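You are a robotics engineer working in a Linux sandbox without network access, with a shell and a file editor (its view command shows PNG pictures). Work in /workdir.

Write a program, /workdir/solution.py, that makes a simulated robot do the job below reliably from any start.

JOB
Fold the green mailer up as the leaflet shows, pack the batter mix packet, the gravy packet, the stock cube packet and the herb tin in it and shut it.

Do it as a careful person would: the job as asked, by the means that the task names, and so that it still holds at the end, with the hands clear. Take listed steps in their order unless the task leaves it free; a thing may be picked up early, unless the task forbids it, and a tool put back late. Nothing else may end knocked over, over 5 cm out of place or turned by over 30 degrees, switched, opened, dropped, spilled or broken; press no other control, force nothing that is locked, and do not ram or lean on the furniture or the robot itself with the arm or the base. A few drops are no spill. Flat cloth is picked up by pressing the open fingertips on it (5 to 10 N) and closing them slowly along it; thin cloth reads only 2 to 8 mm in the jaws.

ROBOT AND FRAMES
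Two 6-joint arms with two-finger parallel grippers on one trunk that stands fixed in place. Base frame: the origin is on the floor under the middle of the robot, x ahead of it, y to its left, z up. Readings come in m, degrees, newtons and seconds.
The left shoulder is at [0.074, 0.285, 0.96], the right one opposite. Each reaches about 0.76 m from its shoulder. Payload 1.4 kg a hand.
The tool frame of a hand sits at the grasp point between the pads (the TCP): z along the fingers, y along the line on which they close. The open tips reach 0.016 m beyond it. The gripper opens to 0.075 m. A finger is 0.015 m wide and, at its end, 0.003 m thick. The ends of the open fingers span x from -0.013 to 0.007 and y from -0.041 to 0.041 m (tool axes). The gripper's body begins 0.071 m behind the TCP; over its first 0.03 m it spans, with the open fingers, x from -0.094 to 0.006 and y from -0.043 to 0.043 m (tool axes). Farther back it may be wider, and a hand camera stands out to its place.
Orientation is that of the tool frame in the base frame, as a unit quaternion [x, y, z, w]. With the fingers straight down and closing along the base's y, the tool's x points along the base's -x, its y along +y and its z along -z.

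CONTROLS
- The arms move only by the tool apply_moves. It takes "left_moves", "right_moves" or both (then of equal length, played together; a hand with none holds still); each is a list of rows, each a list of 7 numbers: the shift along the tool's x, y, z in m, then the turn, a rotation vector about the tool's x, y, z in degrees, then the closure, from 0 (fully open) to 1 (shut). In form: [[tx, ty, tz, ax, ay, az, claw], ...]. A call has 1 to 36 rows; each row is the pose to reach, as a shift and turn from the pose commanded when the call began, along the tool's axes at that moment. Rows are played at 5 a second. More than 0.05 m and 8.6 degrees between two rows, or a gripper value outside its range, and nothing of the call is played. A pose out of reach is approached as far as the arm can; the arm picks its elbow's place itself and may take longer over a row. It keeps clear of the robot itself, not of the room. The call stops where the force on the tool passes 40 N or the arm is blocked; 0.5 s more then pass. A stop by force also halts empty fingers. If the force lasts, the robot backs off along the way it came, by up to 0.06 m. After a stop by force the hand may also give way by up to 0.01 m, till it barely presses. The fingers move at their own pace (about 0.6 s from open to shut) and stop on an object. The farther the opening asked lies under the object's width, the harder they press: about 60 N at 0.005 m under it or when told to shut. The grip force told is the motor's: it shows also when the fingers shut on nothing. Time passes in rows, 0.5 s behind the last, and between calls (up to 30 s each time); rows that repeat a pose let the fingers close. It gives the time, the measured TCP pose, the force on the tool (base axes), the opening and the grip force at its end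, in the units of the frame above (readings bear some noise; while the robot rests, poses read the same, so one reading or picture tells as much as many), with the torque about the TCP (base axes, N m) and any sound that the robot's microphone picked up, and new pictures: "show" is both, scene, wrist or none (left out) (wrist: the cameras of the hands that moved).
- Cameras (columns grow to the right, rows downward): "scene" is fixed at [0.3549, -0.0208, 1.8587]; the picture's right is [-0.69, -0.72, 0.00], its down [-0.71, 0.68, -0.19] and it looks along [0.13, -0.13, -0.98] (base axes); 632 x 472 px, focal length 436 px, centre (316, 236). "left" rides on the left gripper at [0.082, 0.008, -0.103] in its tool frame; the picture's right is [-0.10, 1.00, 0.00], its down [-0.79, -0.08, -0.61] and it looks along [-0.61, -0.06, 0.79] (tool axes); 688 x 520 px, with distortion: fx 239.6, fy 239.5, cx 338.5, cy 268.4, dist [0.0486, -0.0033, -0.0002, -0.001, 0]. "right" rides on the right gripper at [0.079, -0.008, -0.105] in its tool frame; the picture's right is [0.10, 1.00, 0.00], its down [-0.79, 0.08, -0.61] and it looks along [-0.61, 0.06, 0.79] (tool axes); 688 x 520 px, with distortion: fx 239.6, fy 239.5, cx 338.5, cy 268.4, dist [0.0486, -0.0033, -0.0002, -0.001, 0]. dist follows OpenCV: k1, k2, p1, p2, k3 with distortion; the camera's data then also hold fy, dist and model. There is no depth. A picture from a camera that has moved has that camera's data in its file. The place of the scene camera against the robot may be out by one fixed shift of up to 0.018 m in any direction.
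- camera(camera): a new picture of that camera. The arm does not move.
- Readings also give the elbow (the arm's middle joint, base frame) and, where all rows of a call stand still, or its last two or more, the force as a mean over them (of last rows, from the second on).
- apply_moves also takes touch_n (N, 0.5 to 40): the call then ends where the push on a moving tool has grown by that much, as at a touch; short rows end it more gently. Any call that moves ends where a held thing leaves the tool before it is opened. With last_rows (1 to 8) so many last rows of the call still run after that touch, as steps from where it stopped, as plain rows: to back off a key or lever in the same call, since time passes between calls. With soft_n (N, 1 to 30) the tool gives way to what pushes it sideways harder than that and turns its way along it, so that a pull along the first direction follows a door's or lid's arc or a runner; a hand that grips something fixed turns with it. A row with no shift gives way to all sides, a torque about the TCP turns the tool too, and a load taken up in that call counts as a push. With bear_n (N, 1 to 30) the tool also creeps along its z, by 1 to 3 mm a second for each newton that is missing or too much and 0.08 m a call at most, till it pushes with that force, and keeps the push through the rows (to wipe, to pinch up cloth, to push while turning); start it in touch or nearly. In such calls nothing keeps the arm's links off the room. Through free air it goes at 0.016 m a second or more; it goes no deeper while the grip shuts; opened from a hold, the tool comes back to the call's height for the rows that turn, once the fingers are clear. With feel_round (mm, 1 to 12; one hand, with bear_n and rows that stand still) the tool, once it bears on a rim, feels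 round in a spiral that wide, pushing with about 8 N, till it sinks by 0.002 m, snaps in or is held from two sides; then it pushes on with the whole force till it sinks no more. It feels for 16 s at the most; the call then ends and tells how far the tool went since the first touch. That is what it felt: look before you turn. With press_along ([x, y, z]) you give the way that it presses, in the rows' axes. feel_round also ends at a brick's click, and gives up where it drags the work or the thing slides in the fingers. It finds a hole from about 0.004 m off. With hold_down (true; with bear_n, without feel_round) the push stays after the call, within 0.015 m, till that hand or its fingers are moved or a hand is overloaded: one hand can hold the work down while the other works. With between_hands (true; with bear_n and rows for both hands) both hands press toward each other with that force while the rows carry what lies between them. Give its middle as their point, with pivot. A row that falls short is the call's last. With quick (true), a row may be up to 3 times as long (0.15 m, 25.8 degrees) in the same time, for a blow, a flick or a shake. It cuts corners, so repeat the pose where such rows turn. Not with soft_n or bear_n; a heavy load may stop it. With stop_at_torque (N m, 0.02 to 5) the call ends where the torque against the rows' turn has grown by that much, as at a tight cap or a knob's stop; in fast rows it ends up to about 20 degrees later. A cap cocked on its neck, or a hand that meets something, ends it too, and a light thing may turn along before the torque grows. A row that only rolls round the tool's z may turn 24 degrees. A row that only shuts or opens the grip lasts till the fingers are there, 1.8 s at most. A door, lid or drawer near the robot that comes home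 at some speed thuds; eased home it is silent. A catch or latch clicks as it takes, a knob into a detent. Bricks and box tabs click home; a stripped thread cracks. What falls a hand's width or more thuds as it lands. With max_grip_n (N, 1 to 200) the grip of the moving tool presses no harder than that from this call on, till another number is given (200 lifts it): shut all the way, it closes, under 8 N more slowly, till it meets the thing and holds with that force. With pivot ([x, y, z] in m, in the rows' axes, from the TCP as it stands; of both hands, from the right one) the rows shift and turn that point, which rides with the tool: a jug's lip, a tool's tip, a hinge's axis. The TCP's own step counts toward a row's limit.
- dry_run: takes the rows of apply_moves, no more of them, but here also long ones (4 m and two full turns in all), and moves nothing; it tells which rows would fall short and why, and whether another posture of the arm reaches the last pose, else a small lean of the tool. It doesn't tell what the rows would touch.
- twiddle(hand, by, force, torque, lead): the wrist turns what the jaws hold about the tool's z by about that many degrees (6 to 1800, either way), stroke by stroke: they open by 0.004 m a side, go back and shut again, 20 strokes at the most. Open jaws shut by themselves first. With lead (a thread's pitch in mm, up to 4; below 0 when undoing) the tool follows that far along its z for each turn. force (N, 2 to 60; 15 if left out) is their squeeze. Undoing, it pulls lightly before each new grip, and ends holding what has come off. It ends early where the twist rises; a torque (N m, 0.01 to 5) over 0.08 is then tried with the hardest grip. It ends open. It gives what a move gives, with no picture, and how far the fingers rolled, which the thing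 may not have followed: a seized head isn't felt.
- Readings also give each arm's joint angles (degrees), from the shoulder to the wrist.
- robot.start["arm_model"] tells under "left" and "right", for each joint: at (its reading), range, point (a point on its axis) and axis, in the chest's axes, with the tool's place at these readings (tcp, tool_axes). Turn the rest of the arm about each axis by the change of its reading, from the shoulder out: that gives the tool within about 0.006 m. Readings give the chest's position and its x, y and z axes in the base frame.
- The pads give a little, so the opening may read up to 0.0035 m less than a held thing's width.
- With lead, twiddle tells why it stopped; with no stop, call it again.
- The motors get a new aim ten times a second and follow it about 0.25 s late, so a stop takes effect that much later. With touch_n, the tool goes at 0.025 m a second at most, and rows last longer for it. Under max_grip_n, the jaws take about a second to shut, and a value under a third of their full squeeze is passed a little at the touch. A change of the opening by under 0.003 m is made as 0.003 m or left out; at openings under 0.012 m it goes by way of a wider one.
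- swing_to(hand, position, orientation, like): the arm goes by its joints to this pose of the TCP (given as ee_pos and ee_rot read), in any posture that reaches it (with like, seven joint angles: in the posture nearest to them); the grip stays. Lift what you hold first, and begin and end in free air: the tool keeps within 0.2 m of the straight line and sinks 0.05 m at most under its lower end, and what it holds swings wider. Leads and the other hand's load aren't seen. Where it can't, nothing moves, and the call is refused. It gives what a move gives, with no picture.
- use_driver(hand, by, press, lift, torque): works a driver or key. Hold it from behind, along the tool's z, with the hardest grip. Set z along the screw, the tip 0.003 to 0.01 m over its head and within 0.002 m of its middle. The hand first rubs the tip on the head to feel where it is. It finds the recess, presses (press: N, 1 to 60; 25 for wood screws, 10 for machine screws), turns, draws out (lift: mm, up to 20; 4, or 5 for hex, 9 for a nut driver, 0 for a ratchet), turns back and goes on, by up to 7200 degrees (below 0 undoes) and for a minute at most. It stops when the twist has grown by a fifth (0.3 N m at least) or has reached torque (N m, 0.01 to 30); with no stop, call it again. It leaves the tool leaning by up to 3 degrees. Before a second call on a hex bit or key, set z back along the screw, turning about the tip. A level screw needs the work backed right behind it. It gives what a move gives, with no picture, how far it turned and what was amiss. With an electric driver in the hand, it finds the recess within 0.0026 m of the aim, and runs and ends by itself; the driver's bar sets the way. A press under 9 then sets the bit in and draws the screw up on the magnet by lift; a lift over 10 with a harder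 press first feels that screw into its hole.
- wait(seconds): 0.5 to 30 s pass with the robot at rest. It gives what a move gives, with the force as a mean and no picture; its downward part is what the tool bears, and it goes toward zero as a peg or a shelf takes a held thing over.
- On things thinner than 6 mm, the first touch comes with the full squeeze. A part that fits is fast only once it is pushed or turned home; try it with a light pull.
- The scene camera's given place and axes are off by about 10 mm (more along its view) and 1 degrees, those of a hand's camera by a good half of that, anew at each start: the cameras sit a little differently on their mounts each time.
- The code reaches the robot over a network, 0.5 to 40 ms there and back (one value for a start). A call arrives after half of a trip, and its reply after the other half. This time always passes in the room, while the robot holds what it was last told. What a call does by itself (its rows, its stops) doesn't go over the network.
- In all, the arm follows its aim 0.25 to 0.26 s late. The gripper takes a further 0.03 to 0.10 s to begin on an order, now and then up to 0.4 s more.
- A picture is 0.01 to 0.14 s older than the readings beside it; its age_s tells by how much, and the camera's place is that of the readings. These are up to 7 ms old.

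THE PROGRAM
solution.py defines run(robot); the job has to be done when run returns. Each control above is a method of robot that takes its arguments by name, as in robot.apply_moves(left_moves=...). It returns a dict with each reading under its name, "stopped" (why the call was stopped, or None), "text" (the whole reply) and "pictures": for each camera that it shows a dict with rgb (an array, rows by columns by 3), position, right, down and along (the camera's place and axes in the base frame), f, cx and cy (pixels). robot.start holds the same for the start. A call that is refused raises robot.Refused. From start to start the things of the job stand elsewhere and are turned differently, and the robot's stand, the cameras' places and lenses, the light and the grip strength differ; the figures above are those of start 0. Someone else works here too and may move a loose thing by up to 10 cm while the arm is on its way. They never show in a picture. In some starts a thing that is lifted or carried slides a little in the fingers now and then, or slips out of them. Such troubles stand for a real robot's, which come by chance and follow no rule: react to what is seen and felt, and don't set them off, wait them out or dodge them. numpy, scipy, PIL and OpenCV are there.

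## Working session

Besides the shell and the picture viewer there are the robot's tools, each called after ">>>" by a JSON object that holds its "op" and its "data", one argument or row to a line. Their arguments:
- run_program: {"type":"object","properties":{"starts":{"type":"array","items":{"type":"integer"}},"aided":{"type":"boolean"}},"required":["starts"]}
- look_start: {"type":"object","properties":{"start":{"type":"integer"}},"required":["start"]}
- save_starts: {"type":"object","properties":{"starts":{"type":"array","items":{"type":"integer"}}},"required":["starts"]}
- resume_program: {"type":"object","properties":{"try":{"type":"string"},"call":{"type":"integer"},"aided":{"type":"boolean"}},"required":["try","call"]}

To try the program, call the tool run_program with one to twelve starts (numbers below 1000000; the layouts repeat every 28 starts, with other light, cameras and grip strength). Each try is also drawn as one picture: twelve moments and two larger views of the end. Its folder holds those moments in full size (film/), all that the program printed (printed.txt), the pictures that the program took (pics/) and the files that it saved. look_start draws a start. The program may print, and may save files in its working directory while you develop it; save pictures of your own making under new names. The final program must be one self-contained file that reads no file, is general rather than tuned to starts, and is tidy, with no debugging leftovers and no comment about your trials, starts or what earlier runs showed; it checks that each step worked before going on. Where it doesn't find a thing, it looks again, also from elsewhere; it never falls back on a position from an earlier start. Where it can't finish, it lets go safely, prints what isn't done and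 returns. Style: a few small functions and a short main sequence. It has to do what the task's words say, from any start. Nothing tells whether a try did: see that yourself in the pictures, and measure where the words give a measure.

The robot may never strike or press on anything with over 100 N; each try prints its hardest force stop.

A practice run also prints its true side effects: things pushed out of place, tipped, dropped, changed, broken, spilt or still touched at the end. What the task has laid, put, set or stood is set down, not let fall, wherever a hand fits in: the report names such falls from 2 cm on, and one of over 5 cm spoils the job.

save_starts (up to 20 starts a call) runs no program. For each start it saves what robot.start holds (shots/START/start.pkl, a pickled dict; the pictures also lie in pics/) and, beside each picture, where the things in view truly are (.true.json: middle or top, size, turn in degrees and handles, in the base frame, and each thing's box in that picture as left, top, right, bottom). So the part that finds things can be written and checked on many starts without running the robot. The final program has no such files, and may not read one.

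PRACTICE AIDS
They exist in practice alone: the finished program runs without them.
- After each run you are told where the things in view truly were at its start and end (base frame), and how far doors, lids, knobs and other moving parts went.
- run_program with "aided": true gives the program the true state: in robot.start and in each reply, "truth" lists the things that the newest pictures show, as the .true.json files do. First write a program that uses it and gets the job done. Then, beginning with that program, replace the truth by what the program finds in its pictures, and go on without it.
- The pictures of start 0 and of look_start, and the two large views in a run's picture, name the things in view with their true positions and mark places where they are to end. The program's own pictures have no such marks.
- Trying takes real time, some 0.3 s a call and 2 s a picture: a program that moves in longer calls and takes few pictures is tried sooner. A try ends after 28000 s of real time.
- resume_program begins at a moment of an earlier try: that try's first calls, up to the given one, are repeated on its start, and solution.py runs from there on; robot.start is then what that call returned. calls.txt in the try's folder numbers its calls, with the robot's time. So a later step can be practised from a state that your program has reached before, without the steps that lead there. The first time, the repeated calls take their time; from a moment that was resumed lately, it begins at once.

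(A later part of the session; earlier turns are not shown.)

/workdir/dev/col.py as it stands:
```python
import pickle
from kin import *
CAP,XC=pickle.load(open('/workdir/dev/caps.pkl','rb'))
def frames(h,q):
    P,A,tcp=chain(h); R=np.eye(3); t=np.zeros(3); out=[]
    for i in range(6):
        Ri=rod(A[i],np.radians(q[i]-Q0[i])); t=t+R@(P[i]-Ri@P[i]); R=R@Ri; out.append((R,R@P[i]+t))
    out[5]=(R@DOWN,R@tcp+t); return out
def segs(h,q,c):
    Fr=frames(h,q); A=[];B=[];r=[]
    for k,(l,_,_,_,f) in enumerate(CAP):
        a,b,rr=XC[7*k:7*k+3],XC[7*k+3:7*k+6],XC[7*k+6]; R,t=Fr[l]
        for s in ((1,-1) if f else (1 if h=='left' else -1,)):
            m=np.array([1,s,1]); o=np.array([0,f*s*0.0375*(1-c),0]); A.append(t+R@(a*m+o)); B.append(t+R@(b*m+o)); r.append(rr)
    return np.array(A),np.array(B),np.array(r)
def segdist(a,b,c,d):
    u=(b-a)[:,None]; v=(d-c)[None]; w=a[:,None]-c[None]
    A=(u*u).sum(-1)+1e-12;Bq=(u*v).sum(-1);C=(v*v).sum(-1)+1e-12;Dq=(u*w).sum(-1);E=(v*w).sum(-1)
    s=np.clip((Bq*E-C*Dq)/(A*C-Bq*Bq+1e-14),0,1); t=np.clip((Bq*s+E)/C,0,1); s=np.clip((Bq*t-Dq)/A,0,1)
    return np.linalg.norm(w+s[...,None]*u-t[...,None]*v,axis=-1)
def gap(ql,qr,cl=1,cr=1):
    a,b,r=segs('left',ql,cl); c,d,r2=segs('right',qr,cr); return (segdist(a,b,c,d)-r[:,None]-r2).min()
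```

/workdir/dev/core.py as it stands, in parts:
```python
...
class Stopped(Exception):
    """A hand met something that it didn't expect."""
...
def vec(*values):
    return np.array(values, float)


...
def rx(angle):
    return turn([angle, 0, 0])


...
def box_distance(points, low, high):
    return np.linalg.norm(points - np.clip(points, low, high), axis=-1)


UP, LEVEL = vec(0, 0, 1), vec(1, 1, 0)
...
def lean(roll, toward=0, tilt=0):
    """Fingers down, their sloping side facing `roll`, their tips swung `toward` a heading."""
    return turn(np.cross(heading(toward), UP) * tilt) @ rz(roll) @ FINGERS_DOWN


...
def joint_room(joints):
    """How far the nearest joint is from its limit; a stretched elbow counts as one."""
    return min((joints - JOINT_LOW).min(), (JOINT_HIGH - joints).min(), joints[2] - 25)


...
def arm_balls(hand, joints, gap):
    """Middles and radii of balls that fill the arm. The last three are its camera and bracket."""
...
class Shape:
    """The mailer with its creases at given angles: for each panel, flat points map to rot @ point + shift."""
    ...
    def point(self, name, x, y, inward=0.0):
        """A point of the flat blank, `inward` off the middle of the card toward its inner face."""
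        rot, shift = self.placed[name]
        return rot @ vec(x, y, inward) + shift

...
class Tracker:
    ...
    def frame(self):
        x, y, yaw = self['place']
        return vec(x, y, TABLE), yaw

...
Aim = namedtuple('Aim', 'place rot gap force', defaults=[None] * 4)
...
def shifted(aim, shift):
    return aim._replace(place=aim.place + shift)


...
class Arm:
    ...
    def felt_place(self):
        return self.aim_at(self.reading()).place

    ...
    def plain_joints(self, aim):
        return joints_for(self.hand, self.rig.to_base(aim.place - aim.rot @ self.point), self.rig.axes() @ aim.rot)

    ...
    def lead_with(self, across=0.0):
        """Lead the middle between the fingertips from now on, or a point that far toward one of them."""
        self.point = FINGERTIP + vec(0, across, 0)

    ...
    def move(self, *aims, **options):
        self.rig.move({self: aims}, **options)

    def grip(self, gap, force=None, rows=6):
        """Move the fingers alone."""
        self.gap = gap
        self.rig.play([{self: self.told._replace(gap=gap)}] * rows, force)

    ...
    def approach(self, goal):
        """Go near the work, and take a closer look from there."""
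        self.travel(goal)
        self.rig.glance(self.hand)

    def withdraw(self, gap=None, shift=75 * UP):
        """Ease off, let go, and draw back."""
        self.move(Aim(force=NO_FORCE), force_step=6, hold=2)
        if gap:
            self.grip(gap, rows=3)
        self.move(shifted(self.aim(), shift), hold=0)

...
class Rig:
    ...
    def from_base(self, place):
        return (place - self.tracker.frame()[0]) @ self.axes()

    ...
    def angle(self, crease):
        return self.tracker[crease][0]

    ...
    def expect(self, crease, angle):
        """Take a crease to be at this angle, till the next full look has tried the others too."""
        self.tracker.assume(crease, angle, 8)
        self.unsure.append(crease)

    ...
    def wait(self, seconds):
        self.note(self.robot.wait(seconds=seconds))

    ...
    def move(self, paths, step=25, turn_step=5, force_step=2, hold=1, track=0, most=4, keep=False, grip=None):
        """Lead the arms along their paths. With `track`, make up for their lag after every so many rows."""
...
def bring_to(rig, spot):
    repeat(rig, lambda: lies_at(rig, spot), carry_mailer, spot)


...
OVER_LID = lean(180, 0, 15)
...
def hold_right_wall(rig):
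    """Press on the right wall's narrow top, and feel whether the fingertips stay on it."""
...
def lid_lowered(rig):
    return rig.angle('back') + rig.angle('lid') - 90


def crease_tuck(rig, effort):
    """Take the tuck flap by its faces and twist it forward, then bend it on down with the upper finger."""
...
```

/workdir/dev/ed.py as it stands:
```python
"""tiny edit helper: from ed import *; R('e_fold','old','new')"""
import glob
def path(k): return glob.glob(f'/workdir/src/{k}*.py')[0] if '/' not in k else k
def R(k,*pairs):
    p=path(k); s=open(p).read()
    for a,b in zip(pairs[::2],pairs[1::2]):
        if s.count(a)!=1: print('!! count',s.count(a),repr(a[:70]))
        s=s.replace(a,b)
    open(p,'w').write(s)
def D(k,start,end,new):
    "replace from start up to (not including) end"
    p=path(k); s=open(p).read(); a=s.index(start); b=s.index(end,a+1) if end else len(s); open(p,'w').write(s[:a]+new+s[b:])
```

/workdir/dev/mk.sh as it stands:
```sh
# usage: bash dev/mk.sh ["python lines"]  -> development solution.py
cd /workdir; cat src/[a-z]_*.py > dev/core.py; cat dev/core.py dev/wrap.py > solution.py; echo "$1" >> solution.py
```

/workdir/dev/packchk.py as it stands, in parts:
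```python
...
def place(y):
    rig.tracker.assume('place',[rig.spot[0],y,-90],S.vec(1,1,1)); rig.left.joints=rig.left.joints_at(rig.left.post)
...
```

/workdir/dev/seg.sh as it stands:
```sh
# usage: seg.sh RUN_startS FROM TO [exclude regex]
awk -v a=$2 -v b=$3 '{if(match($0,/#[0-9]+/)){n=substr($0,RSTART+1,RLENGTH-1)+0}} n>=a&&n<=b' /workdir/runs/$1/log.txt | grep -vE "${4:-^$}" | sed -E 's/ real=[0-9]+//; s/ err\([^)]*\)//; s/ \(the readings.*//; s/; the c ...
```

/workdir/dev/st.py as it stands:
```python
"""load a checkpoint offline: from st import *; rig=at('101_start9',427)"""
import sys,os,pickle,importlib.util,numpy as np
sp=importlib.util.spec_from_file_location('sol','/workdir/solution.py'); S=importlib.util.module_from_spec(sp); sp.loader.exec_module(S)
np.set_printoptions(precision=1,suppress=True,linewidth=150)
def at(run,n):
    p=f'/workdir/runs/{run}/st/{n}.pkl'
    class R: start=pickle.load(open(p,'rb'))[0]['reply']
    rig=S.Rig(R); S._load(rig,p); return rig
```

```bash
cd /workdir; ls runs/130_start82/st | sort -n | tr '\n' ' '; cat dev/wrap.py | head -120
```

```text
717.pkl 762.pkl 808.pkl 852.pkl 894.pkl """appended to the core for development runs: logging, saved views, checkpoints"""
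import sys,os,pickle,traceback,time
sys.path.insert(0,'/workdir/dev')
from col import gap as _armgap
_TRUE={'front':'front wall','back':'back wall','lid':'lid','tuck':'tuck flap'}; _AB={'front':'F','back':'B','lid':'Lid','tuck':'Tk'}
for _h in SIDE:
    for _n,_a,_t in(('front ear','Fe','front ear'),('back ear','Be','back ear'),('wing','W','lid wing'),('outer','O','outer wall'),('top','T','wall top'),('inner','I','inner wall')):
        _TRUE[f'{_h} {_n}']=f'{_h} {_t}'; _AB[f'{_h} {_n}']=_h[0].upper()+_a
class _D: n=0; truth={}; shown={}; now={}; m=None; dep=0; t0=time.time(); where={}
def _log(*a):
    with open('log.txt','a') as f: print(*a,file=f)
def _f(v): return ' '.join(str(int(round(x))) for x in v)
def _tag():
    fr=sys._getframe(2); names=[]
    while fr:
        n=fr.f_code.co_name
        if not n.startswith(('_','<')) and n not in('move','until','run','grip'): names.append(n)
        if n=='run': break
        fr=fr.f_back
    return '<'.join(names[:2] if names and names[0] in('withdraw','press_on','travel','approach') else names[:1])
class _Robot:
    def __init__(s,r): s.r=r; s.start=r.start; s.Refused=r.Refused; s.see(r.start)
    def see(s,r):
        _D.now={t['name'].replace('green mailer ',''):t for t in r.get('truth',[])}; _D.truth.update(_D.now)
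    def __getattr__(s,k):
        def call(**kw):
            r=getattr(s.r,k)(**kw); _D.n+=1; s.see(r)
            for a,b in r.items():
                if 'out of reach' in a or 'leant' in a or a=='heard' or (a=='stopped' and b): _log(f'   !#{_D.n}',a[:40],str(b)[:110])
            if r.get('stopped') and 'blocked' in r['stopped']: open('blocked.txt','a').write(r['text']+'\n')
            if 'left_ee_pos' in r:
                g=_armgap(read_joints(r,'left'),read_joints(r,'right'),1-r['left_finger_gap']/.075,1-r['right_finger_gap']/.075)
                if g<.008: _log(f'   !#{_D.n} GAP',round(g*1000))
            return r
        return call
def _changes():
    t=''; m=_D.now.get('green mailer')
    if m:
        v=vec(m['centre'][0]*1000,m['centre'][1]*1000,m['yaw'])
        if _D.m is None: _D.m=v
        d=v-_D.m
        if abs(d).max()>1.9 or m['tilt']>2: t+=f" M+({_f(rz(-v[2])@vec(d[0],d[1],0)+d[2]*UP)} t{m['tilt']})"; _D.m=v
    for k,n in _TRUE.items():
        if n in _D.now and abs(_D.now[n]['now']-_D.shown.get(k,0))>1.9: _D.shown[k]=_D.now[n]['now']; t+=f" {_AB[k]}={_D.shown[k]:.0f}"
    for n,x in _D.now.items():
        if 'packet' in n or 'tin' in n or 'tray' in n:
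            v=vec(*(1000*vec(*x['centre'])-TABLE*UP),x.get('yaw',0),x.get('tilt',0))
            if abs(v-_D.where.setdefault(n,v)).max()>3: _D.where[n]=v; t+=f' {n[:5]}({_f(v)})'
    return t
def _state(arm):
    a,b=arm.aim(),arm.aim_at(arm.reading())
    return f"{arm.hand[0]}({_f(b.place)}) e({_f(b.place-a.place)}) F({_f(vec(*arm.rig.reply[arm.hand+'_contact_force'])@arm.rig.axes())}) g{arm.opening():.0f}"
_move,_grip,_update,_until,_near,_play=Rig.move,Arm.grip,Tracker.update,repeat,nearest_joints,Rig.play
def _m(s,paths,**k):
    _D.miss=0; _D.tag=_tag()
    try: _move(s,paths,**k)
    finally:
        c=_changes()
        if c or _D.miss or not _D.tag.startswith(('travel','withdraw')) or any(np.linalg.norm(a.felt_place()-a.aim().place)>14 for a in paths):
            _log(f'#{_D.n} {_D.tag}',' '.join(_state(a) for a in paths)+c,f'IK!{_D.miss:.0f}' if _D.miss else '')
def _p(s,orders,grip=None):
    _play(s,orders,grip)
    if any(v in getattr(_D,'tag','') for v in VERBOSE): _log(f'     #{_D.n}',' '.join(_state(a) for a in s.arms.values() if a in orders[0] or a.is_pressing())+_changes())
def _g(s,*a,**k):
    _D.tag=''; _grip(s,*a,**k)
    if not _tag().startswith('withdraw'): _log(f'#{_D.n} grip',_state(s)+_changes())
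def _nj(hand,place,rot,point,errors):
    q=_near(hand,place,rot,point,errors); e=np.linalg.norm(turn_between(posture(hand,q+errors(q)).rot,rot))
    if e>1: _D.miss=max(getattr(_D,'miss',0),e)
    return q
def _u(T,views,unsure,touched):
    os.makedirs('v',exist_ok=True); t0=time.process_time()
    pack=lambda v:{**{k:(tuple(x) if k=='given' else x) for k,x in v.__dict__.items() if k not in('green','tint','rgb')},'rgb':cv2.imencode('.png',v.rgb)[1]}
    pickle.dump(([pack(v) for v in views],{k:x for k,x in T.__dict__.items()},list(unsure),touched,_D.truth),open(f'v/{_D.n}.pkl','wb'))
    res=[]; st=Tracker.settle
    def spy(*a): res.append(st(*a)); return res[-1]
    tip=lambda v:(lambda P:rz(-T.frame()[1])@(P.tcp+P.rot@FINGERTIP-T.frame()[0]))(posture(v.camera,v.joints[v.camera]+T.joint_errors(v.camera,v.joints[v.camera])))
    a=tip(views[-1]) if views[-1].camera!='scene' else 0
    Tracker.settle=spy
    try: ok=_update(T,views,unsure,touched)
    finally: Tracker.settle=st
    t=f"#{_D.n} LOOK {''.join(v.camera[0] for v in views)} {' '.join(f'{x:.2f}' for x in res)}"
    if len(views)==1 and views[0].camera!='scene': t+=f' d({_f(tip(views[0])-a)})'
    else: t+=f" at({_f(T['place'])})"
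    m=_D.truth.get('green mailer')
    if m: t+=f" err({_f(T['place']-vec(m['centre'][0]*1000,m['centre'][1]*1000,m['yaw']))})"
    for k,n in _TRUE.items():
        tr=_D.truth.get(n,{}).get('now')
        if k in unsure or (tr is not None and abs(T[k][0]-tr)>7 and len(views)>1 and _AB[k][1:] not in('T','I')): t+=f" {_AB[k]}~{T[k][0]:.0f}"+(f"/{tr:.0f}" if tr is not None else '')
    _log(t+_changes()); return ok
def _save(rig,name):
    os.makedirs('st',exist_ok=True)
    arms={h:{k:(tuple(x) if k in('told','post') else x) for k,x in a.__dict__.items() if k!='rig'} for h,a in rig.arms.items()}
    own={k:x for k,x in rig.__dict__.items() if k not in('robot','arms','left','right','tracker')}; own['set_in']={tuple(k):x for k,x in rig.set_in.items()}; own['reply']={k:x for k,x in rig.reply.items() if k!='pictures'}
    pickle.dump((own,arms,rig.tracker.__dict__,_D.step,_D.n,_D.truth),open(f'st/{_D.n}.pkl','wb'))
    _log(f'== #{_D.n} {name} t={rig.reply["clock"]:.0f} real={time.time()-_D.t0:.0f}')
class _Halt(BaseException): pass
def repeat(rig,done,action,*args,**k):
    def _act(*a):
        name=' '.join([action.__name__]+[x if isinstance(x,str) else x.hand if isinstance(x,Arm) else x.name[:5] for x in args if isinstance(x,(str,Arm,Item))]+[str(a[-1])])
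        _save(rig,name)
        if STOP and re.search(STOP,name): raise _Halt
        action(*a)
    _act.__name__=action.__name__; return _until(rig,done,_act,*args,**k)
Rig.move,Arm.grip,Tracker.update,nearest_joints,Rig.play=_m,_g,_u,_nj,_p
def _load(rig,path):
    own,arms,T,first,_D.n,_D.truth=pickle.load(open(path,'rb')); rig.__dict__.update(own); rig.tracker.__dict__.update(T)
    for h,a in arms.items(): rig.arms[h].__dict__.update(a); rig.arms[h].told=Aim(*a['told']); rig.arms[h].post=Aim(*rig.arms[h].post)
    _D.shown={k:_D.truth[n]['now'] for k,n in _TRUE.items() if n in _D.truth}; return first
def run(robot):
    rig=Rig(_Robot(robot)); first=_load(rig,RESUME) if RESUME else 0
    try:
        for _D.step in range(first,len(STEPS)):
            if _D.step in SKIP: continue
            if _D.step>first: _save(rig,'STEP '+STEPS[_D.step][0])
            STEPS[_D.step][1](rig)
        _save(rig,'END')
    except _Halt: pass
    except Exception as e: _log('EXC',repr(e),[(x.name,x.lineno) for x in traceback.extract_tb(e.__traceback__) if not x.name.startswith(('_','until'))][-4:])
    print(open('log.txt').read().strip().split('\n')[-1][:200])
```

```bash
cd /workdir/dev; cat > /tmp/t1.py <<'E'
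import sys; sys.path.insert(0,'/workdir/dev')
from st import *
rig=at('130_start82',808)
arm=rig.left; arm.lead_with()
print(rig.tracker.frame())
for L in (0,15,30,45,60):
  print('lean',L)
  for ang in (8,45,80,90,100,110,120):
    lid=np.interp(ang,[40,80],[0,-6])
    sh=S.Shape({'back':90,'lid':lid,'tuck':ang-lid})
    aim=S.Aim(sh.point('tuck',10,274.7),S.rx(ang)@S.lean(180,0,L),0)
    j=arm.plain_joints(aim)
    m,r=S.arm_balls('left',j,0)
    loc=np.array([rig.from_base(x) for x in m])
    print(ang,j,'room',round(S.joint_room(j)),'minz',round((m[:,2]-740-r).min()),'trunk',round((S.box_distance(m,*S.TRUNK)-r).min()))
E
python3 /tmp/t1.py
```

```text
(array([395.1, 184.4, 740. ]), np.float64(-88.98291040895631))
lean 0
8 [ 12.7  22.4  81.5  68.3  91.9 103.5] room 14 minz 174 trunk 24
45 [ 18.   -5.9 131.6  10.9 103.3 103.7] room 14 minz 174 trunk 24
80 [ 21.4  11.9 160.8 -71.9 112.   94.1] room 14 minz 162 trunk 24
90 [  21.7   30.6  161.7 -102.3  112.7   90. ] room -14 minz 141 trunk 14
100 [  21.4   48.9  157.2 -126.9  112.    85.9] room -39 minz 101 trunk -2
110 [  20.6   62.8  149.  -143.1  110.2   82.3] room -55 minz 55 trunk 10
120 [  19.4   72.7  138.6 -152.9  107.6   79.4] room -65 minz 12 trunk 24
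lean 15
8 [ 5.8 20.7 87.8 61.8 76.1 97. ] room 21 minz 174 trunk 24
45 [  8.2  -5.  134.4   4.2  81.6  96.6] room 21 minz 174 trunk 24
80 [  9.7  13.8 160.4 -74.5  85.6  91.9] room 13 minz 159 trunk 24
90 [   9.8   30.7  161.  -101.7   85.8   90. ] room -14 minz 141 trunk 22
100 [   9.7   47.2  157.1 -124.    85.6   88.1] room -36 minz 105 trunk 9
110 [   9.4   60.2  149.8 -139.3   84.8   86.5] room -51 minz 63 trunk 20
120 [   8.8   69.8  140.3 -149.2   83.6   85.1] room -61 minz 23 trunk 24
lean 30
8 [-0.3 22.1 92.1 57.4 60.1 90.8] room 27 minz 174 trunk 24
45 [ -0.1   1.1 133.5   0.   60.7  90.8] room 27 minz 174 trunk 24
80 [  0.   18.4 155.  -73.5  61.   90.2] room 14 minz 154 trunk 24
90 [  0.1  31.4 155.5 -96.9  61.1  90. ] room -9 minz 141 trunk 24
100 [   0.    44.7  152.4 -116.9   61.    89.8] room -29 minz 110 trunk 24
110 [   0.    56.   146.3 -132.2   61.    89.6] room -44 minz 72 trunk 24
120 [  -0.    65.   138.2 -143.    60.9   89.4] room -55 minz 37 trunk 24
lean 45
8 [-4.9 26.6 94.2 55.2 44.6 84.4] room 33 minz 174 trunk 24
45 [ -5.7  10.6 129.1  -1.   41.8  85. ] room 33 minz 174 trunk 24
80 [ -6.   24.4 145.9 -69.4  40.1  88.7] room 19 minz 148 trunk 24
90 [ -6.1  33.6 146.4 -89.9  40.   90. ] room -2 minz 141 trunk 24
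100 [  -6.    43.4  144.  -108.4   40.1   91.3] room -20 minz 115 trunk 24
110 [  -5.9   52.6  139.2 -123.7   40.4   92.6] room -36 minz 82 trunk 24
120 [  -5.8   60.4  132.5 -135.6   40.9   93.7] room -48 minz 52 trunk 24
lean 60
8 [-7.9 33.7 93.7 56.6 29.8 76.2] room 28 minz 173 trunk 24
45 [ -8.6  21.8 121.    3.5  25.2  77.3] room 23 minz 155 trunk 24
80 [ -8.8  31.1 134.5 -62.4  22.4  86.5] room 20 minz 143 trunk 24
90 [ -8.8  37.4 134.9 -82.3  22.2  90. ] room 6 minz 141 trunk 24
100 [  -8.8   44.5  133.  -100.7   22.4   93.5] room -13 minz 120 trunk 24
110 [  -8.7   51.5  129.  -116.6   22.9   96.7] room -29 minz 93 trunk 24
120 [  -8.6   57.8  123.5 -129.7   23.7   99.4] room -42 minz 68 trunk 24
```

```bash
cd /workdir/dev; cat > /tmp/e1.py <<'E'
import sys; sys.path.insert(0,'/workdir/dev')
from ed import *
D('e','def crease_tuck','def swing_lid_shut','''def crease_tuck(rig, effort):
    """Take the tuck flap by its faces and twist it forward."""
    def at(angle, gap=0, press=4):
        lid = np.interp(angle, [start, 80], [resting, -6])
        shape = Shape({'back': 90, 'lid': lid, 'tuck': angle - lid})
        return Aim(shape.point('tuck', 10, 274.7), rx(angle) @ OVER_LID, gap, -press * UP)

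    bring_to(rig, rig.spot)
    arm, resting = rig.left, lid_lowered(rig)
    start = np.clip(resting + rig.angle('tuck'), 8, 60)
    hold_right_wall(rig)
    astride = at(start, 52, 0)
    arm.approach(shifted(astride, rx(start) @ vec(-140, 0, 45)))
    arm.move(shifted(astride, rx(start) @ vec(-70, 0, 15)), astride, step=16, track=3)
    arm.grip(0, 40)
    rig.expect('tuck', 46)
    arm.move(*map(at, np.linspace(start + 10, 82 + 2 * effort, 6)), step=12, turn_step=6, track=3, hold=3)
    rig.wait(2)
    arm.move(at(55, 0, 0), turn_step=8, force_step=4)
    arm.withdraw(30, -65 * arm.aim().rot[:, 2])
    rig.right.withdraw()


''')
R('e',"np.interp(angle - start, [0, 30, 60], [resting, lid + 3, lid])","np.interp(angle, [50, 85, 140], [resting, lid + 3, lid])",
"""        on_lid = shape.point('lid', 25, np.interp(angle - tilt, [0, 20], [232, 224.7]), -2)
        return Aim(on_lid - rx(tilt) @ vec(0, gap / 2, 0), rx(tilt) @ OVER_LID, gap,
""","""        return Aim(shape.point('lid', 25, 224.7, -2) - rx(tilt) @ vec(0, gap / 2, 0), rx(tilt) @ OVER_LID, gap,
""",
"rig.angle('tuck') > 50 or lid_lowered(rig) > 35","rig.angle('tuck') > 35",
"""[0, 4])) for angle in np.linspace(start + 15, 128, 5)),
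             step=8, track=2, most=2)
    if not -11 < arm.felt_place()[2] - arm.aim().place[2] < 18:
        raise Stopped("the tuck flap didn't fold under")
""","""[0, 5])) for angle in np.linspace(start + 20, 140, 6)),
             step=8, track=2)
""",
"((136, 195), 160,","((136, 195), 162,")
E
python3 /tmp/e1.py; cd /workdir; for s in 66 71 61 78 80 57 58 69 79 82; do echo -n "$s: "; grep -E "swing_lid_shut" runs/128_start$s/log.txt | grep -v "^==" | sed -n 3,4p | cut -c1-110 | sed 's/swing_lid_shut//' | tr '\n' '|'; echo; done
```

```text
66: #1054  l(20 41 146) e(-5 -4 -12) F(0 4 1) g38 Lid=5 Tk=142 |#1056  l(18 -30 100) e(-7 2 0) F(2 2 1) g38 M+(0 -4 2 t0) B=91 Lid=59 Tk=129 RT=88 RI=91 |
71: #869  l(22 34 147) e(-3 -11 -11) F(0 1 2) g37 Lid=9 Tk=141 |#870  l(20 -31 97) e(-5 1 -3) F(1 3 1) g37 B=91 Lid=60 Tk=128 |
61: #888  l(19 39 143) e(-6 -6 -15) F(1 4 1) g37 Lid=2 |#889  l(18 -31 97) e(-7 1 -4) F(1 4 0) g37 M+(-1 -5 2 t0) Lid=60 Tk=135 RT=82 batte(378 195 14 8|
78: #861  l(24 29 175) e(-1 -16 17) F(-2 -4 10) g38 B=90 Lid=18 |#862  l(22 -53 84) e(-3 -21 -16) F(1 0 1) g38 Lid=75 Tk=81 |
80: #905  l(23 17 161) e(-2 -28 3) F(-2 -1 8) g38 B=91 Lid=20 |#906  l(22 -48 87) e(-3 -16 -13) F(2 2 2) g39 Lid=69 Tk=103 |
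57: #895  l(20 39 146) e(-5 -6 -12) F(0 3 2) g38 B=91 Lid=4 Tk=142 |#896  l(17 -37 94) e(-8 -5 -7) F(0 2 1) g38 Lid=63 Tk=122 |
58: #909  l(23 22 169) e(-2 -22 11) F(-2 -3 8) g38 B=90 Lid=19 |#910  l(19 -55 80) e(-6 -23 -20) F(1 -1 2) g38 Lid=78 Tk=78 |
69: 
79: 
82: 
```

```bash
cd /workdir; bash dev/seg.sh 128_start78 835 900 'travel|withdraw|bear|press_on'; echo; bash dev/seg.sh 128_start58 885 940 'travel|withdraw|bear|press_on'; for s in 66 71 61 78 80 57 58; do echo -n "$s: "; grep -oE " (RW|LW)=[-0-9]+" runs/128_start$s/log.txt | tail -7 | tr -d '\n'; echo; done
```

```text
#840 LOOK slr 0.82 at(388 187 -89) Tk~47/46
#842 LOOK r 0.90 d(0 -2 1)
#849 hold_right_wall r(105 24 62) e(3 -1 -6) F(-1 1 18) g0 
#851 LOOK l 0.91 d(-2 2 -3)
#853 swing_lid_shut l(25 83 224) e(0 1 1) F(0 2 1) g64 Lid=-0 
#860 swing_lid_shut l(23 107 194) e(-2 35 23) F(-6 -2 15) g64 Lid=-8 Tk=115 
#861 swing_lid_shut l(24 29 175) e(-1 -16 17) F(-2 -4 10) g38 B=90 Lid=18 
#862 swing_lid_shut l(22 -53 84) e(-3 -21 -16) F(1 0 1) g38 Lid=75 Tk=81 
#863 swing_lid_shut l(23 -57 77) e(-2 0 -5) F(1 -1 2) g60 F=91 Lid=85 Tk=63 
#864 swing_lid_shut l(23 -60 69) e(-2 5 2) F(-1 -1 12) g74 Tk=52 
#873 LOOK slr 0.80 at(386 187 -89) Lid~54/54 Tk~54/54
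== #873 swing_lid_shut 1 t=1154
#875 LOOK r 0.95 d(0 -1 1)
#882 hold_right_wall r(104 24 62) e(2 -1 -6) F(2 -1 22) g0 
#884 LOOK l 0.86 d(-2 -1 2)
#886 swing_lid_shut l(26 -39 156) e(1 3 1) F(1 0 1) g64 
#893 swing_lid_shut l(26 2 140) e(1 1 3) F(-3 -10 4) g64 M+(-2 7 -3 t0) B=84 Lid=46 Tk=115 RT=82 
#894 swing_lid_shut l(21 -28 108) e(-4 -10 -12) F(0 1 0) g37 M+(-1 5 -2 t0) B=89 Lid=63 Tk=105 
#895 swing_lid_shut l(19 -39 89) e(-6 -7 -11) F(0 1 2) g37 Lid=73 Tk=101 
#896 swing_lid_shut l(20 -54 75) e(-5 3 -8) F(-1 -1 2) g60 Lid=88 Tk=91 
#897 swing_lid_shut l(18 -61 64) e(-7 4 -3) F(-1 0 10) g74 Lid=91 Tk=88 

#888 LOOK slr 0.73 at(389 184 -90) Tk~48/48
#890 LOOK r 0.90 d(1 -3 1)
#897 hold_right_wall r(105 22 59) e(4 -3 -9) F(1 0 20) g0 
#899 LOOK l 0.82 d(-2 0 0)
#901 swing_lid_shut l(25 87 222) e(0 3 -1) F(0 3 2) g64 
#908 swing_lid_shut l(22 106 195) e(-3 34 24) F(-5 -3 15) g64 Lid=-8 Tk=115 
#909 swing_lid_shut l(23 22 169) e(-2 -22 11) F(-2 -3 8) g38 B=90 Lid=19 
#910 swing_lid_shut l(19 -55 80) e(-6 -23 -20) F(1 -1 2) g38 Lid=78 Tk=78 
#911 swing_lid_shut l(22 -57 78) e(-3 -1 -5) F(0 -2 3) g60 F=91 Lid=86 Tk=61 
#912 swing_lid_shut l(23 -63 70) e(-2 2 2) F(-2 -2 14) g75 Tk=50 
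#921 LOOK slr 0.79 at(388 183 -90) Lid~54/54 Tk~53/53
== #921 swing_lid_shut 1 t=1257
#923 LOOK r 0.89 d(1 -1 1)
#930 hold_right_wall r(104 22 59) e(2 -3 -9) F(0 3 20) g0 
#932 LOOK l 0.89 d(-1 -1 3)
#934 swing_lid_shut l(25 -42 153) e(0 1 0) F(0 0 1) g64 Tk=56 
66:  RW=46 RW=31 RW=23 RW=155 RW=90 LW=165 LW=96
71:  RW=45 RW=31 RW=23 RW=154 RW=89 LW=152 LW=88
61:  RW=1 LW=-18 LW=-4 RW=162 RW=94 LW=158 LW=92
78:  LW=24 LW=-18 LW=-4 RW=158 RW=91 LW=171 LW=98
80:  LW=-4 RW=159 RW=92 RW=172 RW=102 LW=160 LW=93
57:  LW=-19 LW=-4 RW=154 RW=89 LW=168 LW=97 LW=94
58:  RW=-0 LW=-18 LW=-4 RW=158 RW=91 LW=170 LW=99
```

```bash
cd /workdir/dev; python3 - <<'E'
from ed import *
R('e',"((-136, 195), 155,","((-136, 195), 152,","((136, 195), 162,","((136, 195), 161,")
E
cd /workdir; bash dev/mk.sh "STOP=r'^(?!slide|lift_front|pack).* 4\$'"; timeout 500 python3 dev/mock2.py 3 | tail -3; rm -rf src_131; cp -r src src_131
```

```text
EXC Unfinished("the mailer isn't to be seen") [('run', 2050), ('survey', 1039)]
mock done 12 calls 18 pictures 51 s
```

>>> {"op": "run_program", "data": {
  "starts": [69,79,82,77,60,84,87,90,91,92,93,95],
  "aided": true
}}

```text
start 69: the program ran to its end; ended at 1399 s after 1029 calls; force stops 0; side effects: none; picture: runs/131_start69/film.png
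truly, at the start (base frame, m): green mailer middle [0.454, 0.107, 0.741], turned -37.0 degrees; batter mix packet middle [0.509, -0.339, 0.755], turned 94.0 degrees; green mailer inside top [0.457, 0.11, 0.743], turned -37.0 degrees; gravy packet middle [0.583, -0.337, 0.754], turned 89.0 degrees; stock cube packet middle [0.657, -0.336, 0.753], turned 93.0 degrees; herb tin middle [0.731, -0.334, 0.754], turned 88.0 degrees; green mailer left front ear middle [0.288, 0.111, 0.741], turned to -0.0 degrees (shut 90.0, open 0.0); green mailer front wall middle [0.394, 0.029, 0.741], turned to 0.0 degrees (shut 90.0, open 0.0); green mailer left outer wall middle [0.342, 0.193, 0.741], turned to 0.0 degrees (shut 90.0, open 0.0); green mailer left wall top middle [0.314, 0.215, 0.741], turned to 0.0 degrees (shut 90.0, open 0.0); green mailer left inner wall middle [0.286, 0.236, 0.741], turned to 0.0 degrees (shut 90.0, open 0.0); green mailer right front ear middle [0.502, -0.052, 0.741], turned to -0.0 degrees (shut 90.0, open 0.0); green mailer left back ear middle [0.407, 0.267, 0.741], turned to 0.0 degrees (shut 90.0, open 0.0); green mailer back wall middle [0.515, 0.186, 0.741], turned to -0.0 degrees (shut 90.0, open 0.0); green mailer right outer wall middle [0.566, 0.022, 0.741], turned to 0.0 degrees (shut 90.0, open 0.0); green mailer right wall top middle [0.595, 0.0, 0.741], turned to 0.0 degrees (shut 90.0, open 0.0)
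truly, at the end (base frame, m): green mailer left wall top middle [0.392, 0.286, 0.807], turned to 80.9 degrees (shut 90.0, open 0.0); green mailer left outer wall middle [0.392, 0.289, 0.774], turned to 89.6 degrees (shut 90.0, open 0.0); green mailer left lid wing middle [0.392, 0.278, 0.78], turned to 89.1 degrees (shut 90.0, open 0.0); green mailer left inner wall middle [0.392, 0.282, 0.776], turned to 98.4 degrees (shut 90.0, open 0.0); green mailer right wall top middle [0.39, 0.075, 0.807], turned to 90.1 degrees (shut 90.0, open 0.0); green mailer right outer wall middle [0.39, 0.072, 0.774], turned to 89.6 degrees (shut 90.0, open 0.0); green mailer right inner wall middle [0.39, 0.079, 0.774], turned to 89.3 degrees (shut 90.0, open 0.0); green mailer right lid wing middle [0.39, 0.085, 0.78], turned to 93.2 degrees (shut 90.0, open 0.0); green mailer lid middle [0.391, 0.18, 0.804], turned to 90.8 degrees (shut 90.0, open 0.0); green mailer front wall middle [0.324, 0.181, 0.774], turned to 89.2 degrees (shut 90.0, open 0.0); green mailer tuck flap middle [0.327, 0.181, 0.773], turned to 88.8 degrees (shut 90.0, open 0.0); green mailer back wall middle [0.457, 0.18, 0.774], turned to 91.2 degrees (shut 90.0, open 0.0); small steel tray middle [0.617, -0.336, 0.746], turned 91.0 degrees
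truly, parts that move: green mailer left front ear turns from 90 (shut) to 0 (open) degrees: -0 at the start, -62.6 to 157 on the way, 89.6 at the end; green mailer front wall turns from 90 (shut) to 0 (open) degrees: 0 at the start, 0 to 156.3 on the way, 89.2 at the end; green mailer left outer wall turns from 90 (shut) to 0 (open) degrees: 0 at the start, 0 to 90.4 on the way, 89.6 at the end; green mailer left wall top turns from 90 (shut) to 0 (open) degrees: 0 at the start, 0 to 99.6 on the way, 80.9 at the end; green mailer left inner wall turns from 90 (shut) to 0 (open) degrees: 0 at the start, 0 to 100.4 on the way, 98.4 at the end; green mailer right front ear turns from 90 (shut) to 0 (open) degrees: -0 at the start, -58.5 to 156.5 on the way, 89.7 at the end; green mailer left back ear turns from 90 (shut) to 0 (open) degrees: 0 at the start, -61.1 to 160.5 on the way, 89.6 at the end; green mailer back wall turns from 90 (shut) to 0 (open) degrees: -0 at the start, -0 to 158 on the way, 91.2 at the end
== #1029 END t=1398 real=2803

start 79: the program ran to its end; ended at 824 s after 611 calls; force stops 0; side effects: kit box front is still touched; picture: runs/131_start79/film.png
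truly, at the start (base frame, m): green mailer middle [0.483, 0.165, 0.741], turned -150.0 degrees; batter mix packet middle [0.577, -0.483, 0.755], turned -173.0 degrees; green mailer inside top [0.485, 0.162, 0.743], turned -150.0 degrees; gravy packet middle [0.572, -0.409, 0.754], turned -179.0 degrees; stock cube packet middle [0.568, -0.335, 0.753], turned -174.0 degrees; herb tin middle [0.563, -0.261, 0.754], turned -180.0 degrees; green mailer right inner wall middle [0.299, 0.06, 0.741], turned to 0.0 degrees (shut 90.0, open 0.0); green mailer right wall top middle [0.329, 0.077, 0.741], turned to 0.0 degrees (shut 90.0, open 0.0); green mailer right outer wall middle [0.36, 0.095, 0.741], turned to 0.0 degrees (shut 90.0, open 0.0); green mailer right front ear middle [0.317, 0.183, 0.741], turned to -0.0 degrees (shut 90.0, open 0.0); green mailer right back ear middle [0.414, 0.014, 0.741], turned to 0.0 degrees (shut 90.0, open 0.0); green mailer right lid wing middle [0.476, -0.067, 0.741], turned to 0.0 degrees (shut 90.0, open 0.0); green mailer front wall middle [0.433, 0.251, 0.741], turned to 0.0 degrees (shut 90.0, open 0.0); green mailer back wall middle [0.532, 0.079, 0.741], turned to -0.0 degrees (shut 90.0, open 0.0); green mailer lid middle [0.58, -0.005, 0.741], turned to 0.0 degrees (shut 90.0, open 0.0); green mailer tuck flap middle [0.627, -0.086, 0.741], turned to -0.0 degrees (shut 90.0, open 0.0)
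truly, at the end (base frame, m): green mailer middle [0.39, 0.179, 0.742], turned -87.0 degrees; batter mix packet middle [0.577, -0.483, 0.755], turned -173.0 degrees; green mailer inside top [0.394, 0.179, 0.743], turned -87.0 degrees; gravy packet middle [0.572, -0.409, 0.754], turned -179.0 degrees; stock cube packet middle [0.568, -0.335, 0.753], turned -174.0 degrees; herb tin middle [0.563, -0.261, 0.754], turned -180.0 degrees; green mailer front wall middle [0.324, 0.175, 0.774], turned to 90.5 degrees (shut 90.0, open 0.0); green mailer left front ear middle [0.344, 0.296, 0.773], turned to 60.4 degrees (shut 90.0, open 0.0); green mailer left outer wall middle [0.383, 0.319, 0.742], turned to 0.4 degrees (shut 90.0, open 0.0); green mailer left back ear middle [0.427, 0.286, 0.778], turned to 88.3 degrees (shut 90.0, open 0.0); green mailer right inner wall middle [0.398, 0.041, 0.79], turned to 69.6 degrees (shut 90.0, open 0.0); green mailer right wall top middle [0.4, 0.012, 0.774], turned to 60.8 degrees (shut 90.0, open 0.0); green mailer left wall top middle [0.381, 0.355, 0.742], turned to 0.5 degrees (shut 90.0, open 0.0); green mailer back wall middle [0.463, 0.182, 0.774], turned to 79.6 degrees (shut 90.0, open 0.0); green mailer right front ear middle [0.36, 0.073, 0.772], turned to 92.0 degrees (shut 90.0, open 0.0); green mailer right lid wing middle [0.485, 0.063, 0.871], turned to 9.6 degrees (shut 90.0, open 0.0)
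truly, parts that move: green mailer right inner wall turns from 90 (shut) to 0 (open) degrees: 0 at the start, 0 to 138 on the way, 69.6 at the end; green mailer right wall top turns from 90 (shut) to 0 (open) degrees: 0 at the start, -0.1 to 109.4 on the way, 60.8 at the end; green mailer right outer wall turns from 90 (shut) to 0 (open) degrees: 0 at the start, -0.1 to 90.4 on the way, 26.3 at the end; green mailer right front ear turns from 90 (shut) to 0 (open) degrees: -0 at the start, -53.2 to 156 on the way, 92 at the end; green mailer right back ear turns from 90 (shut) to 0 (open) degrees: 0 at the start, -43.1 to 158.4 on the way, 91.4 at the end; green mailer right lid wing turns from 90 (shut) to 0 (open) degrees: 0 at the start, 0 to 21.9 on the way, 9.6 at the end; green mailer front wall turns from 90 (shut) to 0 (open) degrees: 0 at the start, 0 to 154 on the way, 90.5 at the end; green mailer back wall turns from 90 (shut) to 0 (open) degrees: -0 at the start, -0 to 152.5 on the way, 79.6 at the end
== #611 set_back right 4 t=824 real=1821

start 82: the program ran to its end; ended at 1210 s after 889 calls; force stops 0; side effects: none; picture: runs/131_start82/film.png
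truly, at the start (base frame, m): green mailer middle [0.388, 0.104, 0.741], turned -56.0 degrees; batter mix packet middle [0.546, -0.287, 0.755], turned -73.0 degrees; green mailer inside top [0.391, 0.106, 0.743], turned -56.0 degrees; gravy packet middle [0.474, -0.305, 0.754], turned -78.0 degrees; stock cube packet middle [0.402, -0.323, 0.753], turned -74.0 degrees; herb tin middle [0.331, -0.342, 0.754], turned -79.0 degrees; green mailer front wall middle [0.306, 0.049, 0.741], turned to 0.0 degrees (shut 90.0, open 0.0); green mailer left front ear middle [0.231, 0.161, 0.741], turned to -0.0 degrees (shut 90.0, open 0.0); green mailer right front ear middle [0.382, -0.062, 0.741], turned to -0.0 degrees (shut 90.0, open 0.0); green mailer left outer wall middle [0.309, 0.221, 0.741], turned to 0.0 degrees (shut 90.0, open 0.0); green mailer right outer wall middle [0.466, -0.013, 0.741], turned to 0.0 degrees (shut 90.0, open 0.0); green mailer left wall top middle [0.289, 0.251, 0.741], turned to 0.0 degrees (shut 90.0, open 0.0); green mailer right wall top middle [0.486, -0.043, 0.741], turned to 0.0 degrees (shut 90.0, open 0.0); small steel tray middle [0.441, -0.314, 0.746], turned -76.0 degrees; green mailer back wall middle [0.47, 0.159, 0.741], turned to -0.0 degrees (shut 90.0, open 0.0); green mailer left inner wall middle [0.269, 0.28, 0.741], turned to 0.0 degrees (shut 90.0, open 0.0)
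truly, at the end (base frame, m): green mailer left wall top middle [0.388, 0.287, 0.807], turned to 82.1 degrees (shut 90.0, open 0.0); green mailer left outer wall middle [0.388, 0.29, 0.774], turned to 89.6 degrees (shut 90.0, open 0.0); green mailer left lid wing middle [0.388, 0.279, 0.78], turned to 89.1 degrees (shut 90.0, open 0.0); green mailer left inner wall middle [0.388, 0.283, 0.775], turned to 97.2 degrees (shut 90.0, open 0.0); green mailer right wall top middle [0.39, 0.076, 0.807], turned to 81.4 degrees (shut 90.0, open 0.0); green mailer right outer wall middle [0.39, 0.073, 0.774], turned to 89.6 degrees (shut 90.0, open 0.0); green mailer right inner wall middle [0.39, 0.08, 0.775], turned to 97.9 degrees (shut 90.0, open 0.0); green mailer right lid wing middle [0.39, 0.084, 0.78], turned to 89.1 degrees (shut 90.0, open 0.0); green mailer lid middle [0.389, 0.181, 0.804], turned to 90.8 degrees (shut 90.0, open 0.0); green mailer tuck flap middle [0.325, 0.181, 0.773], turned to 88.8 degrees (shut 90.0, open 0.0); green mailer front wall middle [0.322, 0.181, 0.774], turned to 89.2 degrees (shut 90.0, open 0.0); green mailer back wall middle [0.455, 0.182, 0.774], turned to 91.2 degrees (shut 90.0, open 0.0); small steel tray middle [0.441, -0.314, 0.746], turned -76.0 degrees
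truly, parts that move: green mailer front wall turns from 90 (shut) to 0 (open) degrees: 0 at the start, 0 to 154.1 on the way, 89.2 at the end; green mailer left front ear turns from 90 (shut) to 0 (open) degrees: -0 at the start, -55.2 to 155.8 on the way, 89.6 at the end; green mailer right front ear turns from 90 (shut) to 0 (open) degrees: -0 at the start, -52 to 155.4 on the way, 89.6 at the end; green mailer left outer wall turns from 90 (shut) to 0 (open) degrees: 0 at the start, 0 to 90.4 on the way, 89.6 at the end; green mailer right outer wall turns from 90 (shut) to 0 (open) degrees: 0 at the start, -0.1 to 90.4 on the way, 89.6 at the end; green mailer left wall top turns from 90 (shut) to 0 (open) degrees: 0 at the start, 0 to 99.5 on the way, 82.1 at the end; green mailer right wall top turns from 90 (shut) to 0 (open) degrees: 0 at the start, -0.1 to 98.2 on the way, 81.4 at the end; green mailer back wall turns from 90 (shut) to 0 (open) degrees: -0 at the start, -0 to 151.5 on the way, 91.2 at the end
== #889 END t=1209 real=2490

start 77: the program ran to its end; ended at 1362 s after 1017 calls; force stops 0; side effects: none; picture: runs/131_start77/film.png
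truly, at the start (base frame, m): green mailer middle [0.414, 0.092, 0.741], turned -101.0 degrees; batter mix packet middle [0.533, -0.244, 0.755], turned -33.0 degrees; green mailer inside top [0.418, 0.091, 0.743], turned -101.0 degrees; gravy packet middle [0.489, -0.304, 0.754], turned -38.0 degrees; stock cube packet middle [0.445, -0.363, 0.753], turned -34.0 degrees; herb tin middle [0.401, -0.423, 0.754], turned -39.0 degrees; green mailer right front ear middle [0.291, -0.021, 0.741], turned to -0.0 degrees (shut 90.0, open 0.0); green mailer front wall middle [0.317, 0.112, 0.741], turned to 0.0 degrees (shut 90.0, open 0.0); green mailer right outer wall middle [0.386, -0.046, 0.741], turned to 0.0 degrees (shut 90.0, open 0.0); green mailer right wall top middle [0.378, -0.081, 0.741], turned to 0.0 degrees (shut 90.0, open 0.0); green mailer right inner wall middle [0.371, -0.116, 0.741], turned to 0.0 degrees (shut 90.0, open 0.0); small steel tray middle [0.469, -0.331, 0.746], turned -36.0 degrees; green mailer right back ear middle [0.483, -0.06, 0.741], turned to 0.0 degrees (shut 90.0, open 0.0); green mailer back wall middle [0.511, 0.072, 0.741], turned to -0.0 degrees (shut 90.0, open 0.0); green mailer left front ear middle [0.345, 0.243, 0.741], turned to -0.0 degrees (shut 90.0, open 0.0); green mailer left outer wall middle [0.442, 0.23, 0.741], turned to 0.0 degrees (shut 90.0, open 0.0)
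truly, at the end (base frame, m): green mailer left wall top middle [0.377, 0.304, 0.807], turned to 82.3 degrees (shut 90.0, open 0.0); green mailer left outer wall middle [0.377, 0.307, 0.774], turned to 89.6 degrees (shut 90.0, open 0.0); green mailer left lid wing middle [0.377, 0.296, 0.78], turned to 89.9 degrees (shut 90.0, open 0.0); green mailer left inner wall middle [0.377, 0.3, 0.775], turned to 97.0 degrees (shut 90.0, open 0.0); green mailer right wall top middle [0.39, 0.094, 0.806], turned to 90.9 degrees (shut 90.0, open 0.0); green mailer right outer wall middle [0.391, 0.09, 0.774], turned to 89.6 degrees (shut 90.0, open 0.0); green mailer right lid wing middle [0.39, 0.102, 0.78], turned to 90.7 degrees (shut 90.0, open 0.0); green mailer right inner wall middle [0.39, 0.098, 0.774], turned to 88.5 degrees (shut 90.0, open 0.0); green mailer lid middle [0.384, 0.199, 0.804], turned to 90.8 degrees (shut 90.0, open 0.0); green mailer tuck flap middle [0.32, 0.195, 0.773], turned to 88.8 degrees (shut 90.0, open 0.0); green mailer front wall middle [0.317, 0.194, 0.774], turned to 89.2 degrees (shut 90.0, open 0.0); green mailer back wall middle [0.449, 0.203, 0.774], turned to 91.2 degrees (shut 90.0, open 0.0); small steel tray middle [0.469, -0.331, 0.746], turned -36.0 degrees
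truly, parts that move: green mailer right front ear turns from 90 (shut) to 0 (open) degrees: -0 at the start, -57.5 to 153.9 on the way, 89.6 at the end; green mailer front wall turns from 90 (shut) to 0 (open) degrees: 0 at the start, 0 to 155.4 on the way, 89.2 at the end; green mailer right outer wall turns from 90 (shut) to 0 (open) degrees: 0 at the start, 0 to 90.4 on the way, 89.6 at the end; green mailer right wall top turns from 90 (shut) to 0 (open) degrees: 0 at the start, 0 to 99.6 on the way, 90.9 at the end; green mailer right inner wall turns from 90 (shut) to 0 (open) degrees: 0 at the start, 0 to 110.4 on the way, 88.5 at the end; green mailer right back ear turns from 90 (shut) to 0 (open) degrees: 0 at the start, -59.4 to 161 on the way, 89.8 at the end; green mailer back wall turns from 90 (shut) to 0 (open) degrees: -0 at the start, -0 to 157.4 on the way, 91.2 at the end; green mailer left front ear turns from 90 (shut) to 0 (open) degrees: -0 at the start, -59.4 to 157.6 on the way, 89.6 at the end
== #1017 END t=1362 real=2748

start 60: the program ran to its end; ended at 1242 s after 913 calls; force stops 0; side effects: none; picture: runs/131_start60/film.png
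truly, at the start (base frame, m): green mailer middle [0.298, 0.075, 0.741], turned -42.0 degrees; batter mix packet middle [0.422, -0.267, 0.755], turned 45.0 degrees; green mailer inside top [0.3, 0.078, 0.743], turned -42.0 degrees; gravy packet middle [0.471, -0.322, 0.754], turned 40.0 degrees; stock cube packet middle [0.52, -0.377, 0.753], turned 44.0 degrees; herb tin middle [0.57, -0.432, 0.754], turned 39.0 degrees; green mailer front wall middle [0.232, 0.002, 0.741], turned to 0.0 degrees (shut 90.0, open 0.0); green mailer right front ear middle [0.332, -0.087, 0.741], turned to -0.0 degrees (shut 90.0, open 0.0); green mailer right outer wall middle [0.402, -0.019, 0.741], turned to 0.0 degrees (shut 90.0, open 0.0); green mailer back wall middle [0.364, 0.149, 0.741], turned to -0.0 degrees (shut 90.0, open 0.0); green mailer left front ear middle [0.132, 0.093, 0.741], turned to -0.0 degrees (shut 90.0, open 0.0); green mailer left outer wall middle [0.193, 0.17, 0.741], turned to 0.0 degrees (shut 90.0, open 0.0); green mailer right wall top middle [0.429, -0.043, 0.741], turned to 0.0 degrees (shut 90.0, open 0.0); small steel tray middle [0.494, -0.347, 0.746], turned 42.0 degrees; green mailer right back ear middle [0.463, 0.058, 0.741], turned to 0.0 degrees (shut 90.0, open 0.0); green mailer left wall top middle [0.166, 0.194, 0.741], turned to 0.0 degrees (shut 90.0, open 0.0)
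truly, at the end (base frame, m): green mailer middle [0.395, 0.173, 0.741], turned -91.0 degrees; green mailer left wall top middle [0.398, 0.279, 0.807], turned to 81.7 degrees (shut 90.0, open 0.0); green mailer left lid wing middle [0.396, 0.271, 0.784], turned to 89.1 degrees (shut 90.0, open 0.0); green mailer left outer wall middle [0.398, 0.282, 0.774], turned to 89.6 degrees (shut 90.0, open 0.0); green mailer left inner wall middle [0.398, 0.275, 0.775], turned to 97.6 degrees (shut 90.0, open 0.0); green mailer right wall top middle [0.393, 0.068, 0.806], turned to 93.2 degrees (shut 90.0, open 0.0); green mailer right outer wall middle [0.392, 0.065, 0.774], turned to 89.6 degrees (shut 90.0, open 0.0); green mailer right lid wing middle [0.391, 0.078, 0.784], turned to 93.4 degrees (shut 90.0, open 0.0); green mailer right inner wall middle [0.393, 0.072, 0.774], turned to 86.2 degrees (shut 90.0, open 0.0); green mailer lid middle [0.395, 0.173, 0.808], turned to 87.6 degrees (shut 90.0, open 0.0); green mailer tuck flap middle [0.331, 0.175, 0.78], turned to 92.0 degrees (shut 90.0, open 0.0); green mailer front wall middle [0.328, 0.175, 0.774], turned to 89.2 degrees (shut 90.0, open 0.0); green mailer back wall middle [0.461, 0.172, 0.774], turned to 91.2 degrees (shut 90.0, open 0.0); small steel tray middle [0.494, -0.347, 0.746], turned 42.0 degrees
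truly, parts that move: green mailer front wall turns from 90 (shut) to 0 (open) degrees: 0 at the start, 0 to 154.2 on the way, 89.2 at the end; green mailer right front ear turns from 90 (shut) to 0 (open) degrees: -0 at the start, -52.9 to 156.9 on the way, 89.6 at the end; green mailer right outer wall turns from 90 (shut) to 0 (open) degrees: 0 at the start, 0 to 90.4 on the way, 89.6 at the end; green mailer back wall turns from 90 (shut) to 0 (open) degrees: -0 at the start, -0 to 154.4 on the way, 91.2 at the end; green mailer left front ear turns from 90 (shut) to 0 (open) degrees: -0 at the start, -55.7 to 154.5 on the way, 89.6 at the end; green mailer left outer wall turns from 90 (shut) to 0 (open) degrees: 0 at the start, 0 to 90.4 on the way, 89.6 at the end; green mailer right wall top turns from 90 (shut) to 0 (open) degrees: 0 at the start, 0 to 98.3 on the way, 93.2 at the end; green mailer right back ear turns from 90 (shut) to 0 (open) degrees: 0 at the start, -49.9 to 158.2 on the way, 90 at the end
== #913 END t=1242 real=2538

start 84: the program ran to its end; ended at 1278 s after 940 calls; force stops 0; side effects: none; picture: runs/131_start84/film.png
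truly, at the start (base frame, m): green mailer middle [0.436, 0.118, 0.741], turned -87.0 degrees; batter mix packet middle [0.554, -0.396, 0.755], turned -133.0 degrees; green mailer inside top [0.44, 0.118, 0.743], turned -87.0 degrees; gravy packet middle [0.502, -0.343, 0.754], turned -138.0 degrees; stock cube packet middle [0.45, -0.29, 0.753], turned -134.0 degrees; herb tin middle [0.399, -0.238, 0.754], turned -139.0 degrees; green mailer right front ear middle [0.345, -0.021, 0.741], turned to -0.0 degrees (shut 90.0, open 0.0); green mailer front wall middle [0.337, 0.113, 0.741], turned to 0.0 degrees (shut 90.0, open 0.0); small steel tray middle [0.478, -0.319, 0.746], turned -136.0 degrees; green mailer right outer wall middle [0.443, -0.023, 0.741], turned to 0.0 degrees (shut 90.0, open 0.0); green mailer right wall top middle [0.445, -0.059, 0.741], turned to 0.0 degrees (shut 90.0, open 0.0); green mailer right inner wall middle [0.446, -0.094, 0.741], turned to 0.0 degrees (shut 90.0, open 0.0); green mailer left front ear middle [0.332, 0.248, 0.741], turned to -0.0 degrees (shut 90.0, open 0.0); green mailer right back ear middle [0.54, -0.012, 0.741], turned to 0.0 degrees (shut 90.0, open 0.0); green mailer back wall middle [0.535, 0.123, 0.741], turned to -0.0 degrees (shut 90.0, open 0.0); green mailer left outer wall middle [0.429, 0.259, 0.741], turned to 0.0 degrees (shut 90.0, open 0.0)
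truly, at the end (base frame, m): green mailer left wall top middle [0.4, 0.281, 0.807], turned to 81.5 degrees (shut 90.0, open 0.0); green mailer left outer wall middle [0.4, 0.284, 0.774], turned to 89.6 degrees (shut 90.0, open 0.0); green mailer left lid wing middle [0.399, 0.273, 0.78], turned to 89.1 degrees (shut 90.0, open 0.0); green mailer left inner wall middle [0.4, 0.277, 0.775], turned to 97.8 degrees (shut 90.0, open 0.0); green mailer right wall top middle [0.393, 0.07, 0.806], turned to 92.9 degrees (shut 90.0, open 0.0); green mailer right outer wall middle [0.393, 0.067, 0.774], turned to 89.6 degrees (shut 90.0, open 0.0); green mailer right inner wall middle [0.393, 0.074, 0.774], turned to 86.5 degrees (shut 90.0, open 0.0); green mailer right lid wing middle [0.393, 0.079, 0.78], turned to 92.3 degrees (shut 90.0, open 0.0); green mailer lid middle [0.397, 0.175, 0.804], turned to 90.8 degrees (shut 90.0, open 0.0); green mailer tuck flap middle [0.332, 0.177, 0.773], turned to 88.8 degrees (shut 90.0, open 0.0); green mailer front wall middle [0.329, 0.178, 0.774], turned to 89.2 degrees (shut 90.0, open 0.0); green mailer back wall middle [0.462, 0.173, 0.774], turned to 91.2 degrees (shut 90.0, open 0.0); small steel tray middle [0.478, -0.319, 0.746], turned -136.0 degrees
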